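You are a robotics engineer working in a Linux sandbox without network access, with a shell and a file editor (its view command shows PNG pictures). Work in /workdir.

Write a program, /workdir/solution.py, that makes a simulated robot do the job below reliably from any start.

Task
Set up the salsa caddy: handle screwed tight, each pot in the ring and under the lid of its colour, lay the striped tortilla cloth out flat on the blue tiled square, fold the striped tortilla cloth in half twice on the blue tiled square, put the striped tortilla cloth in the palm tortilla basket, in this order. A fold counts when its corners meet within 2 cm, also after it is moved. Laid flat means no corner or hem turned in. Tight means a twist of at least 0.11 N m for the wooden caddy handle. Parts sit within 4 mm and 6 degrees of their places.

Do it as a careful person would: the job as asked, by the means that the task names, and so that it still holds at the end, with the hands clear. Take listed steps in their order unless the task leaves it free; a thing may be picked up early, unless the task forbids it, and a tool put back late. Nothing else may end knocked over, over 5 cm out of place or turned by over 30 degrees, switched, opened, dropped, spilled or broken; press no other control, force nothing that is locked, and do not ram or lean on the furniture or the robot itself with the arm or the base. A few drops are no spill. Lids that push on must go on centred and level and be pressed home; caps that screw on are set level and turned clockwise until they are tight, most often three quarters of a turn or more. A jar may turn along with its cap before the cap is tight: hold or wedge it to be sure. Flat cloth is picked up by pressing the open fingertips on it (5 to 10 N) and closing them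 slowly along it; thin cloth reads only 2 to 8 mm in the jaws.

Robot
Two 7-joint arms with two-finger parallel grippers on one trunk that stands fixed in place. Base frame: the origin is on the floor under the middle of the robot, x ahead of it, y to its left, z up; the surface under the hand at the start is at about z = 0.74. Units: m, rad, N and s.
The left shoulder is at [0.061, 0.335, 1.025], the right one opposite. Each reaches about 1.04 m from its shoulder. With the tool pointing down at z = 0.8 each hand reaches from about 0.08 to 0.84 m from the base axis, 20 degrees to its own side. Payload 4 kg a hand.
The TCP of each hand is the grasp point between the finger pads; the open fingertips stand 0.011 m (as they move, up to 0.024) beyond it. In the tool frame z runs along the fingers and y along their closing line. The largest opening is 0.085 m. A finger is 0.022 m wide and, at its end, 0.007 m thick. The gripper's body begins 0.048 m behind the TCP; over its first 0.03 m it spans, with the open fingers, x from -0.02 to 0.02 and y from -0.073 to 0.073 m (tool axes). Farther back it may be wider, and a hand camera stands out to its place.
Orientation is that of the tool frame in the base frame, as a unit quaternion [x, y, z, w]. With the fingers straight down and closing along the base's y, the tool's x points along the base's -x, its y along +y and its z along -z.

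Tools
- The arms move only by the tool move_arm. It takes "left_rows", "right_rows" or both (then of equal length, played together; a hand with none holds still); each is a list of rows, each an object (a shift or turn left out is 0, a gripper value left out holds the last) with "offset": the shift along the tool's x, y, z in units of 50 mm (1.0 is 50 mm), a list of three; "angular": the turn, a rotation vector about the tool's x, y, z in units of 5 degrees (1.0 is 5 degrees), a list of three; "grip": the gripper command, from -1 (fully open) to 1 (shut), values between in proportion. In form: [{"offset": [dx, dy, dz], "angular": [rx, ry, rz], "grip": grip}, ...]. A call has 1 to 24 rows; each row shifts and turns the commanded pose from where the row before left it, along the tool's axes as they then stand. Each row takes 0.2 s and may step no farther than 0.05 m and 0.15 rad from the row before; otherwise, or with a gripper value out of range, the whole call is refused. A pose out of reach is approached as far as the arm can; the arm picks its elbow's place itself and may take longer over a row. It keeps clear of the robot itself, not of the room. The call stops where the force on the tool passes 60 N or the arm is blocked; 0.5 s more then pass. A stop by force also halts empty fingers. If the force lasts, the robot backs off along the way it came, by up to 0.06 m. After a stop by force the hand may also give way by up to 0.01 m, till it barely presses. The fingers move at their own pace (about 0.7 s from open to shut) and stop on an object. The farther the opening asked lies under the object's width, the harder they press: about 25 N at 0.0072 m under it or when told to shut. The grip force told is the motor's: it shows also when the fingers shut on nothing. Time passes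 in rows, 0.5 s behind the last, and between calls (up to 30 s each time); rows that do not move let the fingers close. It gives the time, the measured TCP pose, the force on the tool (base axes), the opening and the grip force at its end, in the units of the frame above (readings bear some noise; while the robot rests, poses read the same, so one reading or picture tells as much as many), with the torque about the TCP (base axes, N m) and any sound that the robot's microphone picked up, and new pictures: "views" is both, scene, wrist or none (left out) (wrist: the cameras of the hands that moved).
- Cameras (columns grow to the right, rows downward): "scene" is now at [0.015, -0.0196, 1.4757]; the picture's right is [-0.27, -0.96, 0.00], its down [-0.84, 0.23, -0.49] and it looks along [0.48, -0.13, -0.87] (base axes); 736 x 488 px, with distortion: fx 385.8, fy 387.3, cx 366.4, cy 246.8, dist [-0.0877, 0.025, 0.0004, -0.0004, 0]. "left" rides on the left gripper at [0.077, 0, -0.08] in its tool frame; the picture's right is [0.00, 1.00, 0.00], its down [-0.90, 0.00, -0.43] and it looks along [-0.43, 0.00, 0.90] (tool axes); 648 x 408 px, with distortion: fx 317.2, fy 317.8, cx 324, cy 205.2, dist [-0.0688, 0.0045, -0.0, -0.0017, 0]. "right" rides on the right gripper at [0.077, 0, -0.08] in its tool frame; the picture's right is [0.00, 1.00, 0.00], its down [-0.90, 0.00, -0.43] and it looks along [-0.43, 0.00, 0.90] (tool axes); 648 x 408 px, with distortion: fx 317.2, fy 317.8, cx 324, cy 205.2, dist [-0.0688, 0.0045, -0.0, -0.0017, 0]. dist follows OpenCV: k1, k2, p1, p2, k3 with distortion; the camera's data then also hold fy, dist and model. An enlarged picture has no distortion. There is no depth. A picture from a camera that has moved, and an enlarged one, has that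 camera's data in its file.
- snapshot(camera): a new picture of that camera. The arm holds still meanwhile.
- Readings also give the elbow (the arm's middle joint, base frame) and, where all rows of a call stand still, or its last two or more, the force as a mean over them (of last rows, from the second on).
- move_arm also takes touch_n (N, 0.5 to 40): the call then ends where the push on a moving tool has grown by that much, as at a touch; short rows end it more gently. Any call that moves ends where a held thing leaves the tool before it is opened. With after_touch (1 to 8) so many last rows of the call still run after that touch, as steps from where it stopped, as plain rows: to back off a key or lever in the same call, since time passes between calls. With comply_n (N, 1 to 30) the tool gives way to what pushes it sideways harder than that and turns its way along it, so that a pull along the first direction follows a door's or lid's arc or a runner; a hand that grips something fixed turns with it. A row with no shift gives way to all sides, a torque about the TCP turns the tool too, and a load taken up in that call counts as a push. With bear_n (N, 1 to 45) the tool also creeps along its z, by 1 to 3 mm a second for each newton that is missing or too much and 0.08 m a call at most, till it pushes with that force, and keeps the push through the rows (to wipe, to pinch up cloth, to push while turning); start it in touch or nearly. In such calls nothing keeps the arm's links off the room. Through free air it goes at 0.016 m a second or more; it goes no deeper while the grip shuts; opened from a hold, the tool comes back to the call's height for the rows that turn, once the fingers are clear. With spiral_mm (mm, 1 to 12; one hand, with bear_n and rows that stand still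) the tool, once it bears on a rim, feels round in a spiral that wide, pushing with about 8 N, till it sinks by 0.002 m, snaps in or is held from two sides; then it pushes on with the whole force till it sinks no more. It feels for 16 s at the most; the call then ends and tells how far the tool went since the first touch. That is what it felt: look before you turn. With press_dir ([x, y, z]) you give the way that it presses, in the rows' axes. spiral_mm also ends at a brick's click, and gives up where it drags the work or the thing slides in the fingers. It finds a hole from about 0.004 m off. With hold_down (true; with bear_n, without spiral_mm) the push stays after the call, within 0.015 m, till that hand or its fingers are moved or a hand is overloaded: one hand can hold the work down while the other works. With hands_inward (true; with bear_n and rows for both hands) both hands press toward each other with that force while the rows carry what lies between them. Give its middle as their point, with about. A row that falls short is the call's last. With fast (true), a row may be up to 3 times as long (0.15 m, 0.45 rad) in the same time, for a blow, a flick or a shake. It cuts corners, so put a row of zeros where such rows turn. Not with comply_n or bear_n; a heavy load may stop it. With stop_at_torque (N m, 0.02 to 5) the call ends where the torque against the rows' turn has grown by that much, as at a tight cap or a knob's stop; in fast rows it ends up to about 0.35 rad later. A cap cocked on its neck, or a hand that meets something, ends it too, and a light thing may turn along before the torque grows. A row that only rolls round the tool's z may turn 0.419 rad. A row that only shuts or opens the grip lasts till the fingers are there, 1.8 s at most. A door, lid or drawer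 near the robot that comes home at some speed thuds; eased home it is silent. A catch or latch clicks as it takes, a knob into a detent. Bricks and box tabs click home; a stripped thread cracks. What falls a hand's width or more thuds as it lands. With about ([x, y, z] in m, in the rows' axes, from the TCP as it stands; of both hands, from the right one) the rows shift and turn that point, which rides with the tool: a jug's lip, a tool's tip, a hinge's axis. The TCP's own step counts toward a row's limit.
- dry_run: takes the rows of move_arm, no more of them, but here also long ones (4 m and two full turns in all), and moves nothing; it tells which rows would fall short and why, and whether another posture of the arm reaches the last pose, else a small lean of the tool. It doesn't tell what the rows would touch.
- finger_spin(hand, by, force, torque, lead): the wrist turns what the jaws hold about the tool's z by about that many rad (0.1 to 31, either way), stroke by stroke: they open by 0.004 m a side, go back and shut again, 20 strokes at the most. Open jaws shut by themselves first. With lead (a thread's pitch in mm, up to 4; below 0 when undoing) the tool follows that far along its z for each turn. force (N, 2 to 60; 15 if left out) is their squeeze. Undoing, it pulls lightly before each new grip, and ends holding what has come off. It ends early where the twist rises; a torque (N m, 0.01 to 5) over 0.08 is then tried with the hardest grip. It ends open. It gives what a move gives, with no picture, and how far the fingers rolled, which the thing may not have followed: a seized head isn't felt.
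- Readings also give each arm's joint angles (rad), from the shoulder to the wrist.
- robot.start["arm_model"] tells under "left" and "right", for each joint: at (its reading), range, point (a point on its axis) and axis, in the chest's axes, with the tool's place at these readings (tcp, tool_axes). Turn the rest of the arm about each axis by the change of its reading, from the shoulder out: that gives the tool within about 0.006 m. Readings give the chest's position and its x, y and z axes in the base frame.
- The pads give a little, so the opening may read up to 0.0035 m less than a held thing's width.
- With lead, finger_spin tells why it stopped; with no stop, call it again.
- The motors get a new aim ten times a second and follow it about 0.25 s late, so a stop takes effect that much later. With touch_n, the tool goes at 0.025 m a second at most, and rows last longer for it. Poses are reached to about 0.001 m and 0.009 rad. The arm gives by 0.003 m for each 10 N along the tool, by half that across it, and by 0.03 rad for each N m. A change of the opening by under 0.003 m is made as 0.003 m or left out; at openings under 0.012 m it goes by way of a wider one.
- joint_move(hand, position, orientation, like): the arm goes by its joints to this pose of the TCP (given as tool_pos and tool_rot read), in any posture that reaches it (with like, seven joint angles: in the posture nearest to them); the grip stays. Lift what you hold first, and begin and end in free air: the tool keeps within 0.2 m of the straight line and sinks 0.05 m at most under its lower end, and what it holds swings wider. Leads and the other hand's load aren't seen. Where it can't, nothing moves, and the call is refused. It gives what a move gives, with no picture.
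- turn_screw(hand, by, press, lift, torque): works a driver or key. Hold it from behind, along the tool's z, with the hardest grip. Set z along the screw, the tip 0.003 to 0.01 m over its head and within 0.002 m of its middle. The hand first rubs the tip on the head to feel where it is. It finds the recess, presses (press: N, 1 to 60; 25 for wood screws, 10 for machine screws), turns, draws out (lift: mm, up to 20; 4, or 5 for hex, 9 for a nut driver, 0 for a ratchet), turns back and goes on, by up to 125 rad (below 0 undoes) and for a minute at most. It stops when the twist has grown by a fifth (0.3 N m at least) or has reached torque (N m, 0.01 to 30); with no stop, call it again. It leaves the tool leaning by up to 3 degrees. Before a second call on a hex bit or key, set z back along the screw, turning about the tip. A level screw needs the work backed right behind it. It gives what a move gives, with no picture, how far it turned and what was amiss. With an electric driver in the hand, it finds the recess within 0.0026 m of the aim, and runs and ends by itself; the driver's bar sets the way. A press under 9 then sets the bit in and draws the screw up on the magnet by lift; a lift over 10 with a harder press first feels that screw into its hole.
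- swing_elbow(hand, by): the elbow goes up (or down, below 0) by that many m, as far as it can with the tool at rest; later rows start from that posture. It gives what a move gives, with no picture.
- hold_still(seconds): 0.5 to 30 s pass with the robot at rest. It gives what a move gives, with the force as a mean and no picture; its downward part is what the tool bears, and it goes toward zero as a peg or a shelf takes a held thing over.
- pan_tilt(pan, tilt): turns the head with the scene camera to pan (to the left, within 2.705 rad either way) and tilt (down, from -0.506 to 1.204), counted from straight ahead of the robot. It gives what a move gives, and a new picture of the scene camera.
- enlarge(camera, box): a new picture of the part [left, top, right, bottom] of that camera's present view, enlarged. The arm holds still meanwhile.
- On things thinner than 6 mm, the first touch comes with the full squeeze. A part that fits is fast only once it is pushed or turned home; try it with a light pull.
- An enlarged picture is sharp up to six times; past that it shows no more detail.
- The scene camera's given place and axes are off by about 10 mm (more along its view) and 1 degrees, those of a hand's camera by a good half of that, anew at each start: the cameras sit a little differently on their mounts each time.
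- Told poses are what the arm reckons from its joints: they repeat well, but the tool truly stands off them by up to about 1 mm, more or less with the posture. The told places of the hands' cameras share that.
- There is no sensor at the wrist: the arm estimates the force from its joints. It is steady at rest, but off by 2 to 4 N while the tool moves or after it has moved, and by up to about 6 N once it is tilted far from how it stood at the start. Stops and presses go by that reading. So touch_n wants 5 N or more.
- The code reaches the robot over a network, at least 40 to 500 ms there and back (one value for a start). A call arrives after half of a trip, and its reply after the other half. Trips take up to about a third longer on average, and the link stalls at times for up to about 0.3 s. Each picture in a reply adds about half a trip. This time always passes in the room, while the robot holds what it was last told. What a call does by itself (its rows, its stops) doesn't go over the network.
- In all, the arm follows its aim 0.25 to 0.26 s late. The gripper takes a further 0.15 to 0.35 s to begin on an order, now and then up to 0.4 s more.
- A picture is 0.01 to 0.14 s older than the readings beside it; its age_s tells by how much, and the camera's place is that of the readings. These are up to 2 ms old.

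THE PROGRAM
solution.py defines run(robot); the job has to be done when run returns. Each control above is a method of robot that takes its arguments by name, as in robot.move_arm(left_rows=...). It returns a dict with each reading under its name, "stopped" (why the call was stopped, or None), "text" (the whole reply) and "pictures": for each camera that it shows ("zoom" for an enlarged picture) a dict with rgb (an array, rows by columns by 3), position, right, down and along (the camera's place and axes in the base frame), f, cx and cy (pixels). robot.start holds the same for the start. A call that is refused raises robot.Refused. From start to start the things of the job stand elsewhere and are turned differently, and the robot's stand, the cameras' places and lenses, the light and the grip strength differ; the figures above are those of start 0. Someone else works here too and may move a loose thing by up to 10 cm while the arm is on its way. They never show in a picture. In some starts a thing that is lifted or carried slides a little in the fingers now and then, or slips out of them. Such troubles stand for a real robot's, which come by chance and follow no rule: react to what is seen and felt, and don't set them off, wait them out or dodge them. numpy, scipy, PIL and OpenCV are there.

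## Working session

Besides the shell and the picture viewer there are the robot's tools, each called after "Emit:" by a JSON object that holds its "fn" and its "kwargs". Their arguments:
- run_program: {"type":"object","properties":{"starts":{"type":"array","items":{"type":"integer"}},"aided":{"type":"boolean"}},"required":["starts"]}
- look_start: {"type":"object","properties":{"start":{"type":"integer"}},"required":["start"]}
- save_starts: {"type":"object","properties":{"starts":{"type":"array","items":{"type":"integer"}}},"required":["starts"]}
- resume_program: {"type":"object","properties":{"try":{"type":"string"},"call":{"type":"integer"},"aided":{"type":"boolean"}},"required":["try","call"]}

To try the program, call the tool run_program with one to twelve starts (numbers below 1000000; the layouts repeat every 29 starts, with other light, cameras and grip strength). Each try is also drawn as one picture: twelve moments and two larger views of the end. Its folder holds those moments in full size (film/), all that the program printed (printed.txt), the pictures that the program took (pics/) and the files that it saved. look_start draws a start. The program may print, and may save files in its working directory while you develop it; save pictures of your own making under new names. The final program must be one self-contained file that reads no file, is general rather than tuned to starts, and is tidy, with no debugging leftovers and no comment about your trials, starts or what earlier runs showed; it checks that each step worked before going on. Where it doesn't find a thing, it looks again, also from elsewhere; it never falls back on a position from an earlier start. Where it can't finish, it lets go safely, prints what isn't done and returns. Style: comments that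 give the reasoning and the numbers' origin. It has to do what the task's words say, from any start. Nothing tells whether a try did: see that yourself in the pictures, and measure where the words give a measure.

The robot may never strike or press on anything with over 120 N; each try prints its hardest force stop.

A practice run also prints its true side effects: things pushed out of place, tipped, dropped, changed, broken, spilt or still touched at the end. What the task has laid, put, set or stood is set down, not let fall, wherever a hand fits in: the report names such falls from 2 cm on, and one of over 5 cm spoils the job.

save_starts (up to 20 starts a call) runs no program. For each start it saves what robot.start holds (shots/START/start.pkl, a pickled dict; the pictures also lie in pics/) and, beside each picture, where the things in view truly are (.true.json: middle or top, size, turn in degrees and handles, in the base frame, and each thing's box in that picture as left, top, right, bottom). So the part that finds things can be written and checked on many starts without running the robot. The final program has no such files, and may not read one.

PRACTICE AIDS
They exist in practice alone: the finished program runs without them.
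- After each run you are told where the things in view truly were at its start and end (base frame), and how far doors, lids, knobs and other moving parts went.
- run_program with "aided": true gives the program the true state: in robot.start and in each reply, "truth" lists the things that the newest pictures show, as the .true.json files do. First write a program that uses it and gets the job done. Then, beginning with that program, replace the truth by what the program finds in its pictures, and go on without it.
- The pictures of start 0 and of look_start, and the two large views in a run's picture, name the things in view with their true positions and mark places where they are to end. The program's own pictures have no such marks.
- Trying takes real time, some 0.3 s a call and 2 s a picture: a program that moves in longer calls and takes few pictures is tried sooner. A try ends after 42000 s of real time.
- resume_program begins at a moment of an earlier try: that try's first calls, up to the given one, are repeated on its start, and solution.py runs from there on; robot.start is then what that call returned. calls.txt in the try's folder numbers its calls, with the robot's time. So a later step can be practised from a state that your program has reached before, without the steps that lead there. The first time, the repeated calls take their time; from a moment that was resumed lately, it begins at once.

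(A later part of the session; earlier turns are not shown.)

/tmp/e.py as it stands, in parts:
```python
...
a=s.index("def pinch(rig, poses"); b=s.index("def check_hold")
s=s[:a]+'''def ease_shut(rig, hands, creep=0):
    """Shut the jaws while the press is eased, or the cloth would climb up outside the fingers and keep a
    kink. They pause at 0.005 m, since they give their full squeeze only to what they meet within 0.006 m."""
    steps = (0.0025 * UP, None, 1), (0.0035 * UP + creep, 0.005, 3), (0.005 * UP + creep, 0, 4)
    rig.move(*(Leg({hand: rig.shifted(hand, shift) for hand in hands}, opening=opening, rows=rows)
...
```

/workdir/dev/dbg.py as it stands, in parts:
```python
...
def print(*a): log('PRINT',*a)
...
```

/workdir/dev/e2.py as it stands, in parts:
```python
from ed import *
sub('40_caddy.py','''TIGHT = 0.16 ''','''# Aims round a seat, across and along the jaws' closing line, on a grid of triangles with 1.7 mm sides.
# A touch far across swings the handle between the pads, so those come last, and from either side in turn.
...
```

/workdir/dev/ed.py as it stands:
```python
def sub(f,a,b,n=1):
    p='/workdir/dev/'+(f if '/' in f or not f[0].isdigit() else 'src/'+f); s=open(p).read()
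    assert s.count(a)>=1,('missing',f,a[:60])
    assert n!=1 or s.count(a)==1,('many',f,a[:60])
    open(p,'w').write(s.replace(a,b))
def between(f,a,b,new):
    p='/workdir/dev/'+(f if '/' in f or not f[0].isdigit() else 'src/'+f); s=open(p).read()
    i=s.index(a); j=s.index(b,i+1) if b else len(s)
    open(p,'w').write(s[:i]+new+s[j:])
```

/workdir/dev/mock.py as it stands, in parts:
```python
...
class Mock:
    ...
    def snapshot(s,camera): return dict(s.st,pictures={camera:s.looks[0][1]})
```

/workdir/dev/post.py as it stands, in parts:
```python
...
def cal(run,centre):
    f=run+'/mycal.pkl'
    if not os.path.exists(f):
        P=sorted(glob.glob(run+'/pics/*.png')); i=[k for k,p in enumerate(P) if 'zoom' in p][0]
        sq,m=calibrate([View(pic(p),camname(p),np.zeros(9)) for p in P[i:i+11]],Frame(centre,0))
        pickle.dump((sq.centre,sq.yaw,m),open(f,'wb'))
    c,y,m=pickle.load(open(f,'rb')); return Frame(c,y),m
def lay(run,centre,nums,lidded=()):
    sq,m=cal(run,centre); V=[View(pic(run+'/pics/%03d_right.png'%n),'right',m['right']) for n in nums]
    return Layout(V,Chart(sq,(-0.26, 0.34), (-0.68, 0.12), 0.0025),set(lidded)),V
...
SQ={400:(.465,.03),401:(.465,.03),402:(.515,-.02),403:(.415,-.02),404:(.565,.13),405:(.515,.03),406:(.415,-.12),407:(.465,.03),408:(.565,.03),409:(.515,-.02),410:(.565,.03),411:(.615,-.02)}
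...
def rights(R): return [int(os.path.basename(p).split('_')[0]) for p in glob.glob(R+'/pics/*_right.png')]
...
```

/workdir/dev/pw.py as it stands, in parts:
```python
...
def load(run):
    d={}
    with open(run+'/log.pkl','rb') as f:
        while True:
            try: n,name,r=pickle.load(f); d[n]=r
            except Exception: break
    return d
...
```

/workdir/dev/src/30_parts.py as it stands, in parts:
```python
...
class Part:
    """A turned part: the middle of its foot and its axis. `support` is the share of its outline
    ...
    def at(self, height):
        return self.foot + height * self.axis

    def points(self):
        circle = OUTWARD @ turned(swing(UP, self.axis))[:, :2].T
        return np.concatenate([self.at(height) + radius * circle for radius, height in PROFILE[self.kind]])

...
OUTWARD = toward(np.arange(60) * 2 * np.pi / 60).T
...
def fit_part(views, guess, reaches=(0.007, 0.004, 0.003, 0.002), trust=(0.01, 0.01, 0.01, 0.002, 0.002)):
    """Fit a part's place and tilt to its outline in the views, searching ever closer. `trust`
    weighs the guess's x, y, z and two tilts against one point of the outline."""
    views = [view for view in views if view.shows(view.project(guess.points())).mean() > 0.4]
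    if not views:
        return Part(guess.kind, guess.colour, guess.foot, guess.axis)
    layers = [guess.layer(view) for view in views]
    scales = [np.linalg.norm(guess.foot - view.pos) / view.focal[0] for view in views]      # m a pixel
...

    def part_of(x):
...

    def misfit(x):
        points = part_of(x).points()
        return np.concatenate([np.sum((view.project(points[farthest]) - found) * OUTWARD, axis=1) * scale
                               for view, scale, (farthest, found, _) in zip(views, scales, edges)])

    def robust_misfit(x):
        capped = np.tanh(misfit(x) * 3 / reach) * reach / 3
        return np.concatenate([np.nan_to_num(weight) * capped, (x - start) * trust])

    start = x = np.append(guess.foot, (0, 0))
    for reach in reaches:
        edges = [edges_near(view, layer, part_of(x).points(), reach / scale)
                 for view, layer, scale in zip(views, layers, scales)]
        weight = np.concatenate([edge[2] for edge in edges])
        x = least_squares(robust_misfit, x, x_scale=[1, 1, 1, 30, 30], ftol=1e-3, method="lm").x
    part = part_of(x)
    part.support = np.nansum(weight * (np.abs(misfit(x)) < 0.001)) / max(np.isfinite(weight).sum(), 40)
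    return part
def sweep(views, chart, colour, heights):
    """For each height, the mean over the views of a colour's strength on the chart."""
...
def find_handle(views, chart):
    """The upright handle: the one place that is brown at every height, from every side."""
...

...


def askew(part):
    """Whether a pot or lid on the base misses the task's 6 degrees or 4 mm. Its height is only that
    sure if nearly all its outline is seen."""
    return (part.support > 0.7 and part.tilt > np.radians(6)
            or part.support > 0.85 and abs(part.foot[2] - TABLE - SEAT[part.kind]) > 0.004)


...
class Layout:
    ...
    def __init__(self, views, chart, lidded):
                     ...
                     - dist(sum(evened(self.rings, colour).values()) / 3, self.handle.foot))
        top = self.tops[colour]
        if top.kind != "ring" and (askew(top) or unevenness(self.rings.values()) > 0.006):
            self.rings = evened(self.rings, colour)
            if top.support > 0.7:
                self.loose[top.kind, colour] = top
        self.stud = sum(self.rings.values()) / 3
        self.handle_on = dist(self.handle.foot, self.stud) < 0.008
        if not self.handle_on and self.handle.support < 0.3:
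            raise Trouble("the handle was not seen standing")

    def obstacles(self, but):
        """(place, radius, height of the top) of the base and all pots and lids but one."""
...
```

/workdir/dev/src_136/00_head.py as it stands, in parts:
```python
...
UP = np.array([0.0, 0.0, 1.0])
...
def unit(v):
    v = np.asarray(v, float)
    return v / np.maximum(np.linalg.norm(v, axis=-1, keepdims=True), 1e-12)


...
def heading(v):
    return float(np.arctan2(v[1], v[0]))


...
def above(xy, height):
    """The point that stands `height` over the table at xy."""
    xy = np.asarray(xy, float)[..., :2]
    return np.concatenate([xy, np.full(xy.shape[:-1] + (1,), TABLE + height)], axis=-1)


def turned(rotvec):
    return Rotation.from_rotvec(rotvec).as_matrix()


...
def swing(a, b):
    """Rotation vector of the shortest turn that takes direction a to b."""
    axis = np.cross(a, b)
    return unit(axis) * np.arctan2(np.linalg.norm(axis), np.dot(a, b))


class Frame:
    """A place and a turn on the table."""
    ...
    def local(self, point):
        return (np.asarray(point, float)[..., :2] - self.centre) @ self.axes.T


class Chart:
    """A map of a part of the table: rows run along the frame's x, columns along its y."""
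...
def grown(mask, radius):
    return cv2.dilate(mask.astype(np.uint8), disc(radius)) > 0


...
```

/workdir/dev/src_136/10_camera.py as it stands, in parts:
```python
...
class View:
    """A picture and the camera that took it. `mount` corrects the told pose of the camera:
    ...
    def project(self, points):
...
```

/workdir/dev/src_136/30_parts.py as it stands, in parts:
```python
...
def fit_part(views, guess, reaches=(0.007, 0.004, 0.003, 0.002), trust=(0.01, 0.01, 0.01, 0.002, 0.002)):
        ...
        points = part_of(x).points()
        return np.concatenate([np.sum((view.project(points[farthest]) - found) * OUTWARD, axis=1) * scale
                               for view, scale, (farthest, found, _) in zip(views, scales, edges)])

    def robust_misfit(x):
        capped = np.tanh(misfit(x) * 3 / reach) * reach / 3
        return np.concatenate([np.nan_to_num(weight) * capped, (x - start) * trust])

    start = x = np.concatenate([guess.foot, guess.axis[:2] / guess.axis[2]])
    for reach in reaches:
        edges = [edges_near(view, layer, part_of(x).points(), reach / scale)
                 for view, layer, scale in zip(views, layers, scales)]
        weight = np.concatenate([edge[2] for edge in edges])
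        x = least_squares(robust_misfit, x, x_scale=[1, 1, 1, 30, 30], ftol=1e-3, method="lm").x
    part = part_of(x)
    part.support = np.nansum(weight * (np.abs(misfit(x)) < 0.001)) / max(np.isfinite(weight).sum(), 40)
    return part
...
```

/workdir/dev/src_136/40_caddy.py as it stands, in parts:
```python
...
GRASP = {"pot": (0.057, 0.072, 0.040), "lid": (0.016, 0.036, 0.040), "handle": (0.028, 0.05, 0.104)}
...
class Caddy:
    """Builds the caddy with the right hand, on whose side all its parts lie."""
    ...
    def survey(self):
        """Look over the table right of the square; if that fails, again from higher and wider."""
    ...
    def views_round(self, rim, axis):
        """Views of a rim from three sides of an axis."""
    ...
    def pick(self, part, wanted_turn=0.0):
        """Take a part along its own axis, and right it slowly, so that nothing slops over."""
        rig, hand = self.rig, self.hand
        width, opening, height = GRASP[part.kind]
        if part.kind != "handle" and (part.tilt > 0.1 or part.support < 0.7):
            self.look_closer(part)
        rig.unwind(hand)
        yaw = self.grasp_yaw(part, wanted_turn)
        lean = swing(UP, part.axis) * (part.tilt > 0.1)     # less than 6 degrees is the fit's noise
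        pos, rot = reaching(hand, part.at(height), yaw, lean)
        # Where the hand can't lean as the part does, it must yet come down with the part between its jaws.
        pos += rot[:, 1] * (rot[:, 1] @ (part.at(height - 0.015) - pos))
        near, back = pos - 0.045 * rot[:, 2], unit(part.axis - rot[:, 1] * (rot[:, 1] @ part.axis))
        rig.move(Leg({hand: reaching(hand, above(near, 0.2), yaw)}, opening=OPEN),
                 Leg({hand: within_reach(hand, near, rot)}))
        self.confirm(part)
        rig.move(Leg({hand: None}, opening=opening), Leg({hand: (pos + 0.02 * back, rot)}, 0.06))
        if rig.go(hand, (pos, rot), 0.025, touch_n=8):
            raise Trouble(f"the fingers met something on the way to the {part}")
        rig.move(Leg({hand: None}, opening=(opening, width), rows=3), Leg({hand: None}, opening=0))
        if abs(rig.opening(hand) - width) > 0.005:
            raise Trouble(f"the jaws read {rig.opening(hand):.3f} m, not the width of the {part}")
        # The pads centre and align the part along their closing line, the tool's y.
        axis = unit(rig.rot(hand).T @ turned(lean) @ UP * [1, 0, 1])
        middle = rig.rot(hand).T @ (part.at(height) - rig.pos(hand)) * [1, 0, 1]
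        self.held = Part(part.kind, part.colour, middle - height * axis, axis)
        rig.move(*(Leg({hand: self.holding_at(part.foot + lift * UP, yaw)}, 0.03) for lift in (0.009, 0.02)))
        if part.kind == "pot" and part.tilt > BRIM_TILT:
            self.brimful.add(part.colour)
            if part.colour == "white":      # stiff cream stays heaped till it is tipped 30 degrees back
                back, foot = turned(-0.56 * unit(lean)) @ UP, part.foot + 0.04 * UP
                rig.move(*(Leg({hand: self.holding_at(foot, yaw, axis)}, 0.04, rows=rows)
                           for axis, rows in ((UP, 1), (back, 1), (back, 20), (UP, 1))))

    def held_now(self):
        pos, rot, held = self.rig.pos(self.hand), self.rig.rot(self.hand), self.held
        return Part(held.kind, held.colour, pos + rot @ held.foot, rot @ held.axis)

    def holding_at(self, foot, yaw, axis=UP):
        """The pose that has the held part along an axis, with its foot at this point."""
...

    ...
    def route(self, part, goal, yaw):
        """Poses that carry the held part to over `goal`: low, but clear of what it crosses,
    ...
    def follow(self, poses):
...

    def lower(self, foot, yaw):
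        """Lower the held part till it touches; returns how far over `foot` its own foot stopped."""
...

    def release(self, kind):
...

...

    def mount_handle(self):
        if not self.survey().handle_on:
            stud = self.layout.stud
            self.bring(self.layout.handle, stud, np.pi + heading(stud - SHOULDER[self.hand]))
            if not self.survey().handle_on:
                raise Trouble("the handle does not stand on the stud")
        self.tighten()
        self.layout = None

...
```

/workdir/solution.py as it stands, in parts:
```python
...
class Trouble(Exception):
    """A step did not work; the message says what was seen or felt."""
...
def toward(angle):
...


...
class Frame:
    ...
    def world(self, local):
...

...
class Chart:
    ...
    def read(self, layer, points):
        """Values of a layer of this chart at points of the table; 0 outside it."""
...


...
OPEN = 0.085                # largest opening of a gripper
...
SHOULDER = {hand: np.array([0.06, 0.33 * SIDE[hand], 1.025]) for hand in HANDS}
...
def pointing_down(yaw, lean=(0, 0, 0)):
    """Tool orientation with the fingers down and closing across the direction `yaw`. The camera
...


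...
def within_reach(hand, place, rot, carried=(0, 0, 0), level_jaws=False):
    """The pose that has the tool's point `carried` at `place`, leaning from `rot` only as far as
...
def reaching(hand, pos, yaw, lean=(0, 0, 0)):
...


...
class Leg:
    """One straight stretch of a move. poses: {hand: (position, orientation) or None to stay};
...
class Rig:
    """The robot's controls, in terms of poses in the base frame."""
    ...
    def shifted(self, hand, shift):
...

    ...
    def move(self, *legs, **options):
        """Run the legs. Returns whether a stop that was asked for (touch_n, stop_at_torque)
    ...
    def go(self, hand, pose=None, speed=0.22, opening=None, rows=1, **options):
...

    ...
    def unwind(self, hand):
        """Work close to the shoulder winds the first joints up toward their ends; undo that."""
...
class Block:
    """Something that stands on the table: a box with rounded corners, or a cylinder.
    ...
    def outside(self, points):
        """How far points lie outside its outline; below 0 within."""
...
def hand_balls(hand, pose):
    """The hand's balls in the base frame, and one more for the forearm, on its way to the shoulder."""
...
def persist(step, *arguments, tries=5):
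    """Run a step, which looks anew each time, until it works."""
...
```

```bash
cd /workdir/dev; cat > e3.py <<'E'
from ed import *
sub('30_parts.py','''    def part_of(x):
        return Part(guess.kind, guess.colour, x[:3], unit([x[3], x[4], 1]))
''','''    leaning = turned(swing(UP, guess.axis))

    def part_of(x):
        return Part(guess.kind, guess.colour, x[:3], leaning @ unit([x[3], x[4], 1]))
''')
sub('30_parts.py','''      # m a pixel

    leaning''','''      # m a pixel
    leaning''')
sub('30_parts.py','np.concatenate([guess.foot, guess.axis[:2] / guess.axis[2]])','np.append(guess.foot, (0, 0))')
sub('30_parts.py','''def askew(part):''','''def find_fallen_handle(views, chart):
    """The handle on its side: where its shape fits best what is brown. The neck tells foot from head."""
    reach = int(0.07 / chart.cell)
    cells = np.moveaxis(np.mgrid[-reach:reach + 1, -reach:reach + 1], 0, -1) * chart.cell
    heights, guesses = (0.014, 0.026, 0.038), []        # of its axis: on the table, the board or the base
    means = list(sweep(views, chart, "brown", heights))
    for way in OUTWARD:
        along, across = np.moveaxis(Frame(-0.062 * way, heading(way)).local(cells), -1, 0)
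        shape = (along > 0) & (along < 0.124) & (np.abs(across) < np.where(np.abs(along - 0.047) < 0.022, 0.008, 0.014))
        border = grown(shape, 3) & ~shape
        for height, mean in zip(heights, means):
            score = cv2.filter2D(mean, -1, np.float32(shape / shape.sum() - border / border.sum()))
            middle = chart.xy[np.unravel_index(np.argmax(score), score.shape)]
            guesses.append(Part("handle", "brown", above(middle - 0.062 * way, height), (*way, 0), score.max()))
    return fit_part(views, max(guesses, key=lambda guess: guess.support), (0.012, 0.007, 0.004, 0.003, 0.002))


def askew(part):''')
E
python3 e3.py; cat >> post.py <<'E'
SQ.update({412:(.465,-.02),418:(.415,-.07),414:(.465,.03),415:(.565,.03)})
def surveys(R,centre):
    N=sorted(rights(R))[6:]; sq,m=cal(R,centre); out=[]
    pos=[np.array(json.load(open(R+'/pics/%03d_right.json'%n))['position']) for n in N]
    for i in range(len(N)-5):
        if all(np.linalg.norm(pos[i+k]-pos[k])<.015 for k in range(6)): out.append(N[i:i+9])
    return out
def draw(V,parts,r=.09,size=250):
    ims=[]
    for v in V:
        mid=parts[0].at(.06 if parts[0].kind=='handle' else .01); c=v.project(np.array([mid]))[0]; w=r*v.focal[0]/np.linalg.norm(mid-v.pos); s=size/2/w
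        M=np.array([[s,0,size/2-s*c[0]],[0,s,size/2-s*c[1]]]); im=cv2.warpAffine(np.ascontiguousarray(v.picture['rgb'][:,:,::-1]),M,(size,size),flags=cv2.INTER_CUBIC)
        for t in parts:
            for q in np.clip(v.project(t.points()[::2])@M[:,:2].T+M[:,2],-99,999): cv2.circle(im,tuple(int(round(a)) for a in q),0,(255,255,0),-1)
        ims.append(im)
    return np.hstack(ims)
E
cat > p6.py <<'E'
from post import *
rows=[]
for R,s,true in (('133_start401',401,(.639,-.373,.778)),('136_start412',412,(.528,-.371,.764))):
    R='/workdir/runs/'+R; sq,m=cal(R,SQ[s]); ch=Chart(sq,(-0.26, 0.34), (-0.68, 0.12), 0.0025)
    for k,nums in enumerate(surveys(R,SQ[s])[:4]):
        V=[View(pic(R+'/pics/%03d_right.png'%n),'right',m['right']) for n in nums[:6]]
        t=time.time(); a=find_handle(V,ch); b=find_fallen_handle(V,ch)
        print(s,k,'standing %.2f'%a.support,'lying %.2f'%b.support,((b.at(.062)-true)*1e3).round(1),b.axis,'%.1fs'%(time.time()-t))
        if k==1: rows.append(draw(V,[b]))
cv2.imwrite('../view/a.png',np.vstack(rows))
E
cat > p7.py <<'E'
from post import *
R='/workdir/runs/136_start418'; S=surveys(R,SQ[418]); print(S); rows=[]
for nums in S[5:]:
    try: L,V=lay(R,SQ[418],nums[:6],('green','white') if nums[0]>S[5][0] else ('green',))
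    except Trouble as e: print(nums[0],e); continue
    t=L.tops['white']; print(nums[0],t,t.foot,'tilt %.1f sup %.2f'%(np.degrees(t.tilt),t.support),[(str(p),p.foot,round(p.support,2)) for p in L.loose.values() if p.colour=='white'],flush=True)
    if ('lid','white') in L.loose and len(rows)<4: rows.append(draw(V,[L.loose['lid','white']],.06)); cv2.imwrite('../view/b.png',np.vstack(rows))
E
(timeout 70 python3 p7.py > o1.txt 2>&1 &) ; timeout 70 python3 p6.py; sleep 15; cat o1.txt; python3 -c "
import cv2,numpy as np; cv2.imwrite('../view/a.png',np.vstack([cv2.imread('../view/a.png'),cv2.imread('../view/b.png')]))"
```

```text
401 0 standing 0.78 lying 0.33 [-238.   -99.6  -14.1] [-0.195  0.909  0.369] 1.6s
401 1 standing 0.35 lying 0.67 [-0.7  1.7 -4.5] [ 0.946 -0.269  0.182] 1.5s
401 2 standing 0.49 lying 0.46 [ 3.6  0.2 -9.7] [ 0.966 -0.258 -0.008] 1.4s
401 3 standing 0.35 lying 0.44 [ 1.6  0.6 -8.5] [ 0.964 -0.266  0.007] 1.2s
412 0 standing 0.71 lying 0.16 [-140.8 -140.6   30.2] [0.337 0.688 0.643] 1.4s
412 1 standing 0.14 lying 0.78 [-0.2  0.1 -0.1] [-0.609 -0.764 -0.212] 1.4s
412 2 standing 0.13 lying 0.80 [-0.2  0.2  0.4] [-0.607 -0.764 -0.218] 1.3s
412 3 standing 0.14 lying 0.81 [-0.2  0.2  0.2] [-0.608 -0.764 -0.215] 1.6s
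[[38, 40, 43, 45, 48, 50, 54, 63, 71], [71, 73, 75, 78, 80, 82, 86, 98, 101], [98, 101, 103, 105, 107, 109, 113, 121, 127], [127, 130, 132, 134, 136, 138, 142, 150, 156], [156, 158, 160, 162, 165, 167, 171, 179, 186], [186, 188, 190, 192, 194, 196, 199, 201, 203], [219, 221, 223, 225, 227, 230, 232, 234, 236], [252, 254, 256, 258, 261, 263, 266, 268, 270], [292, 295, 297, 299, 301, 303, 305, 307, 309], [305, 307, 309, 311, 313, 315, 319, 321, 323], [334, 336, 338, 340, 342, 344, 347, 349, 351], [362, 364, 366, 368, 370, 372, 375, 377, 380], [390, 392, 394, 396, 398, 400, 404, 406, 408]]
186 white ring [ 0.595 -0.425  0.758] tilt 0.0 sup 0.66 [('white lid', array([ 0.279, -0.265,  0.746]), np.float64(1.0)), ('white pot', array([ 0.365, -0.468,  0.747]), np.float64(1.0))]
219 the red lid was not seen
252 the red lid was not seen
292 the red lid was not seen
305 the red lid was not seen
334 the red lid was not seen
362 the red lid was not seen
390 the red lid was not seen
```

View /workdir/view/a.png

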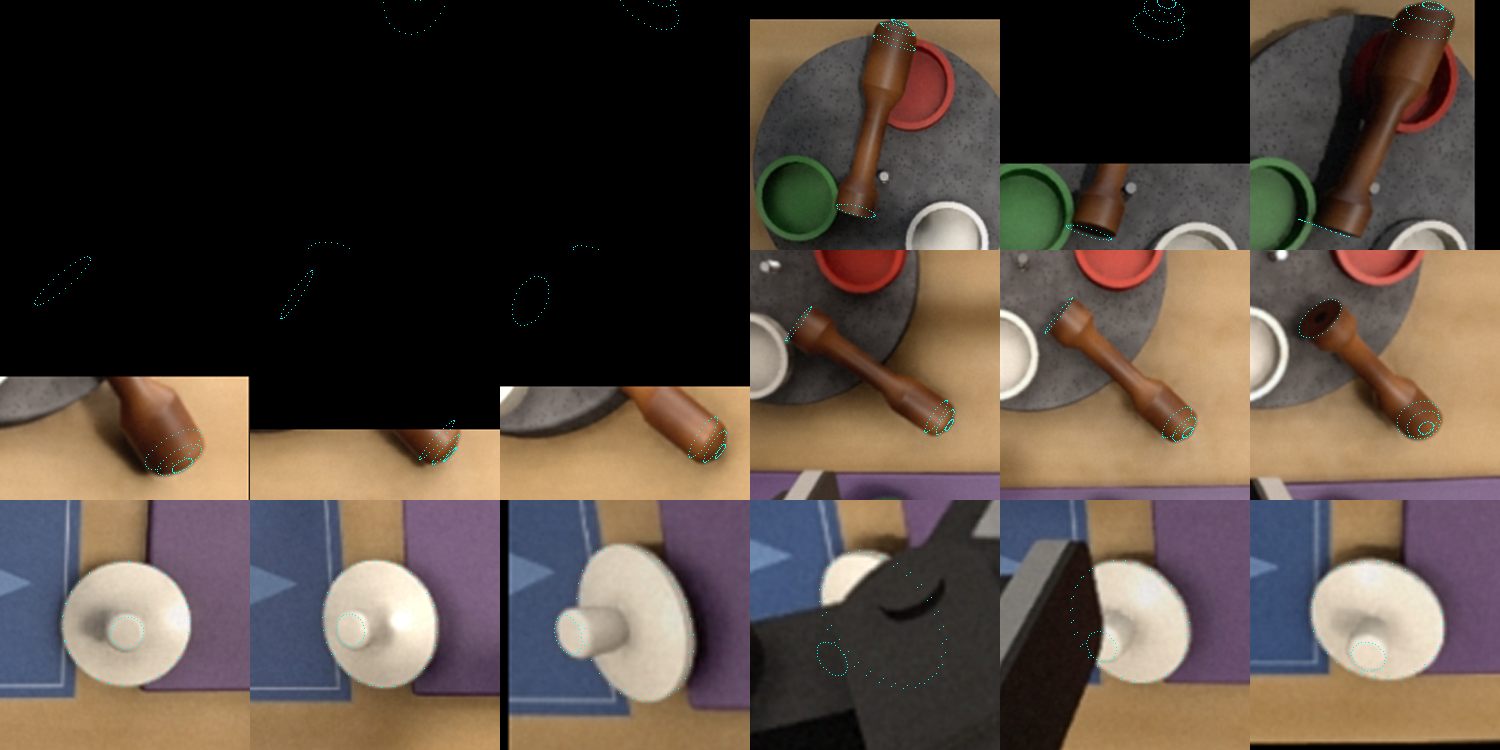

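```bash
cd /workdir/dev; grep -n "note(" src/40_caddy.py src/30_parts.py | cut -c1-120; cat > e4.py <<'E'
from ed import *
import re
p='/workdir/dev/src/40_caddy.py'; s=open(p).read(); open(p,'w').write(re.sub(r'(?m)^ *note\(.*\)\n','',s))
sub('30_parts.py','''        if not self.handle_on and self.handle.support < 0.3:
            raise Trouble("the handle was not seen standing")
''','''        # A handle that stands has 0.7 of its outline borne out; one that lies passes for that on up to 0.5.
        self.fallen = None if self.handle_on or self.handle.support > 0.6 else find_fallen_handle(views, chart)
        if self.fallen and max(self.handle.support, self.fallen.support) < 0.3:
            raise Trouble("the handle was not seen")
''')
between('40_caddy.py','''        rig.move(Leg({hand: None}, opening=(opening, width), rows=3)''','''        rig.move(*(Leg({hand: self.holding_at(part.foot + lift''','''        self.grip(part, turned(lean) @ UP)
''')
sub('40_caddy.py','''        width, opening, height = GRASP[part.kind]
        if part.kind != "handle" and''','''        _, opening, height = GRASP[part.kind]
        if part.kind != "handle" and''')
sub('40_caddy.py','''    def held_now(self):''','''    def grip(self, part, axis):
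        """Shut the jaws on a part that lies along this axis, and note how it sits in them."""
        rig, hand = self.rig, self.hand
        width, opening, height = GRASP[part.kind]
        rig.move(Leg({hand: None}, opening=(opening, width), rows=3), Leg({hand: None}, opening=0))
        if abs(rig.opening(hand) - width) > 0.005:
            raise Trouble(f"the jaws read {rig.opening(hand):.3f} m, not the width of the {part}")
        # The pads centre and align the part along their closing line, the tool's y.
        axis = unit(rig.rot(hand).T @ axis * [1, 0, 1])
        middle = rig.rot(hand).T @ (part.at(height) - rig.pos(hand)) * [1, 0, 1]
        self.held = Part(part.kind, part.colour, middle - height * axis, axis)

    def held_now(self):''')
sub('40_caddy.py','''    def mount_handle(self):
        if not self.survey().handle_on:
''','''    def stand_up(self, handle):
        """Take the fallen handle by its head, and set it on its foot on the tiles. The hand leans toward
        the head as far as it has room, since it stands only that much above level once the handle is upright."""
        def clearance(pose):        # of the hand behind its fingers
            return min(0.012, *(block.clearance(hand_balls(hand, pose)[4:]) for block in blocks))

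        rig, hand, yaw = self.rig, self.hand, heading(-handle.axis)
        blocks = [Block(Frame(place), 2 * radius, radius, top) for place, radius, top in self.layout.obstacles(handle)]
        square_on = pointing_down(yaw, swing(pointing_down(yaw)[:, 0], handle.axis))
        # With the axis 0.015 m beyond the TCP, the fingertips just clear what the handle lies on.
        pos, rot = max((within_reach(hand, handle.at(0.098), square_on @ turned([0, -lean, 0]), (0, 0, 0.015), True)
                        for lean in (0.45, 0.35, 0.25, 0.15)), key=clearance)
        spot = max(self.square.world(list(itertools.product((0.08, 0.13, 0.02), (-0.06, -0.01)))),
                   key=lambda xy: min(0.08, *(block.outside(xy) for block in blocks)))
        # The hand then points to the left, which keeps the wrist far enough from the shoulder.
        aside = np.pi + heading(spot - SHOULDER[hand][:2]) + 0.8
        rig.unwind(hand)
        try:
            rig.move(Leg({hand: reaching(hand, above(pos, 0.2), yaw)}, opening=GRASP["handle"][1]),
                     Leg({hand: (pos + 0.06 * UP, rot)}), Leg({hand: (pos + 0.03 * UP, rot)}, 0.06))
            rig.go(hand, (pos, rot), 0.025, touch_n=8)
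            self.grip(handle, handle.axis)
            rig.move(Leg({hand: rig.shifted(hand, 0.11 * UP)}, 0.06),
                     Leg({hand: reaching(hand, above(spot, 0.16), aside)}, 0.1),
                     *(Leg({hand: self.holding_at(above(spot, height), aside)}, 0.08) for height in (0.07, 0.025)))
            self.lower(above(spot, 0), aside)
        finally:
            self.release("handle")

    def mount_handle(self):
        if self.survey().fallen:
            middle = self.layout.fallen.at(0.062)
            fallen = find_fallen_handle(self.views_round(middle, UP), Chart(Frame(middle), (-0.12, 0.12), (-0.12, 0.12), 0.0025))
            if fallen.support > 0.5 and fallen.tilt > 1:
                self.stand_up(fallen)
                self.survey()
        if not self.layout.handle_on:
''')
E
python3 e4.py && python3 clean.py && cp ../solution.py solution_standup.py && cat > tail_test.py <<'E'


_run = run


def run(robot):
    if "truth" not in robot.start:
        return _run(robot)
    rig = Rig(robot)
    caddy = Caddy(rig, persist(find_workplace, rig))
    lay = caddy.survey()
    rng = np.random.default_rng(int(lay.stud[0] * 1e6))
    print("standing support %.2f" % lay.handle.support)

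    def truth():
        t = robot.snapshot(camera="scene").get("truth")
        t = t.values() if isinstance(t, dict) else t
        return [x.get("centre") for x in t if "handle" in str(x.get("name"))]
    with contextlib.suppress(Trouble):
        caddy.pick(lay.handle)
        yaw = np.pi + heading(lay.stud - SHOULDER["right"])
        way = caddy.route(lay.handle, lay.stud, yaw)[:rng.integers(5, 12)]
        caddy.follow(way)
        foot = caddy.held_now().foot
        rig.go("right", caddy.holding_at(foot - 0.01 * UP, yaw, unit([*0.3 * toward(rng.uniform(0, 6.28)), 1])), 0.08)
    rig.go("right", opening=OPEN)
    rig.go("right", rig.shifted("right", 0.08 * UP))
    up = caddy.stand_up

    def stand_up(handle):
        print("fallen", handle.at(0.062).round(3), handle.axis.round(2), "%.2f" % handle.support, truth())
        up(handle)
        print("  stood", truth())
    caddy.stand_up = stand_up
    caddy.tighten = lambda: None
    print("dropped", truth())
    with contextlib.suppress(Trouble):
        persist(caddy.mount_handle, tries=2)
        print("MOUNTED")
E
cat tail_test.py >> ../solution.py; grep -n "def outside" -A14 ../solution.py; sed -i "s/('green','white') if nums\[0\]>S\[5\]\[0\] else ('green',)/('red','green','white')/; s/S\[5:\]/S[7:]/; s/nums\[:6\]/nums[:6 if nums[0] in (292,390) else 9]/; s/draw(V,/draw(V[-6:],/" p7.py; (timeout 200 python3 p7.py > o1.txt 2>&1 &)
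```

```text
src/40_caddy.py:76:        note("stands", part, again.support, dist(again.foot, part.foot))
src/40_caddy.py:89:        note("base", borne_out.sum(), clear.sum())
src/40_caddy.py:233:            note("seat", self.held, offset, gap)
src/40_caddy.py:270:        note("twist", angle, twisting - rig.state[f"{hand}_moment"][2])
1169:    def outside(self, points):
1170-        """How far points lie outside its outline; below 0 within."""
1171-        past = np.abs(self.frame.local(points)) - self.straight
1172-        return np.linalg.norm(np.maximum(past, 0), axis=-1) + np.minimum(past.max(axis=-1), 0) - self.radius
1173-
1174-    def clearance(self, balls):
1175-        """The least gap to any of the balls (x, y, z, radius)."""
1176-        beside = np.abs(self.outside(balls)) if self.hollow else np.maximum(self.outside(balls), 0)
1177-        return np.min(np.hypot(beside, np.maximum(balls[:, 2] - TABLE - self.height, 0)) - balls[:, 3])
1178-
1179-    def silhouette(self, view, chart, height):
1180-        """1 where it covers a chart that is drawn at that height."""
1181-        rim = self.frame.world(np.sign(OUTWARD) * self.straight + OUTWARD * self.radius)
1182-        rays = np.concatenate([above(rim, 0.005), above(rim, self.height)]) - view.pos
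1183-        points = view.pos + rays * (TABLE + height - view.pos[2]) / rays[:, 2:]
```

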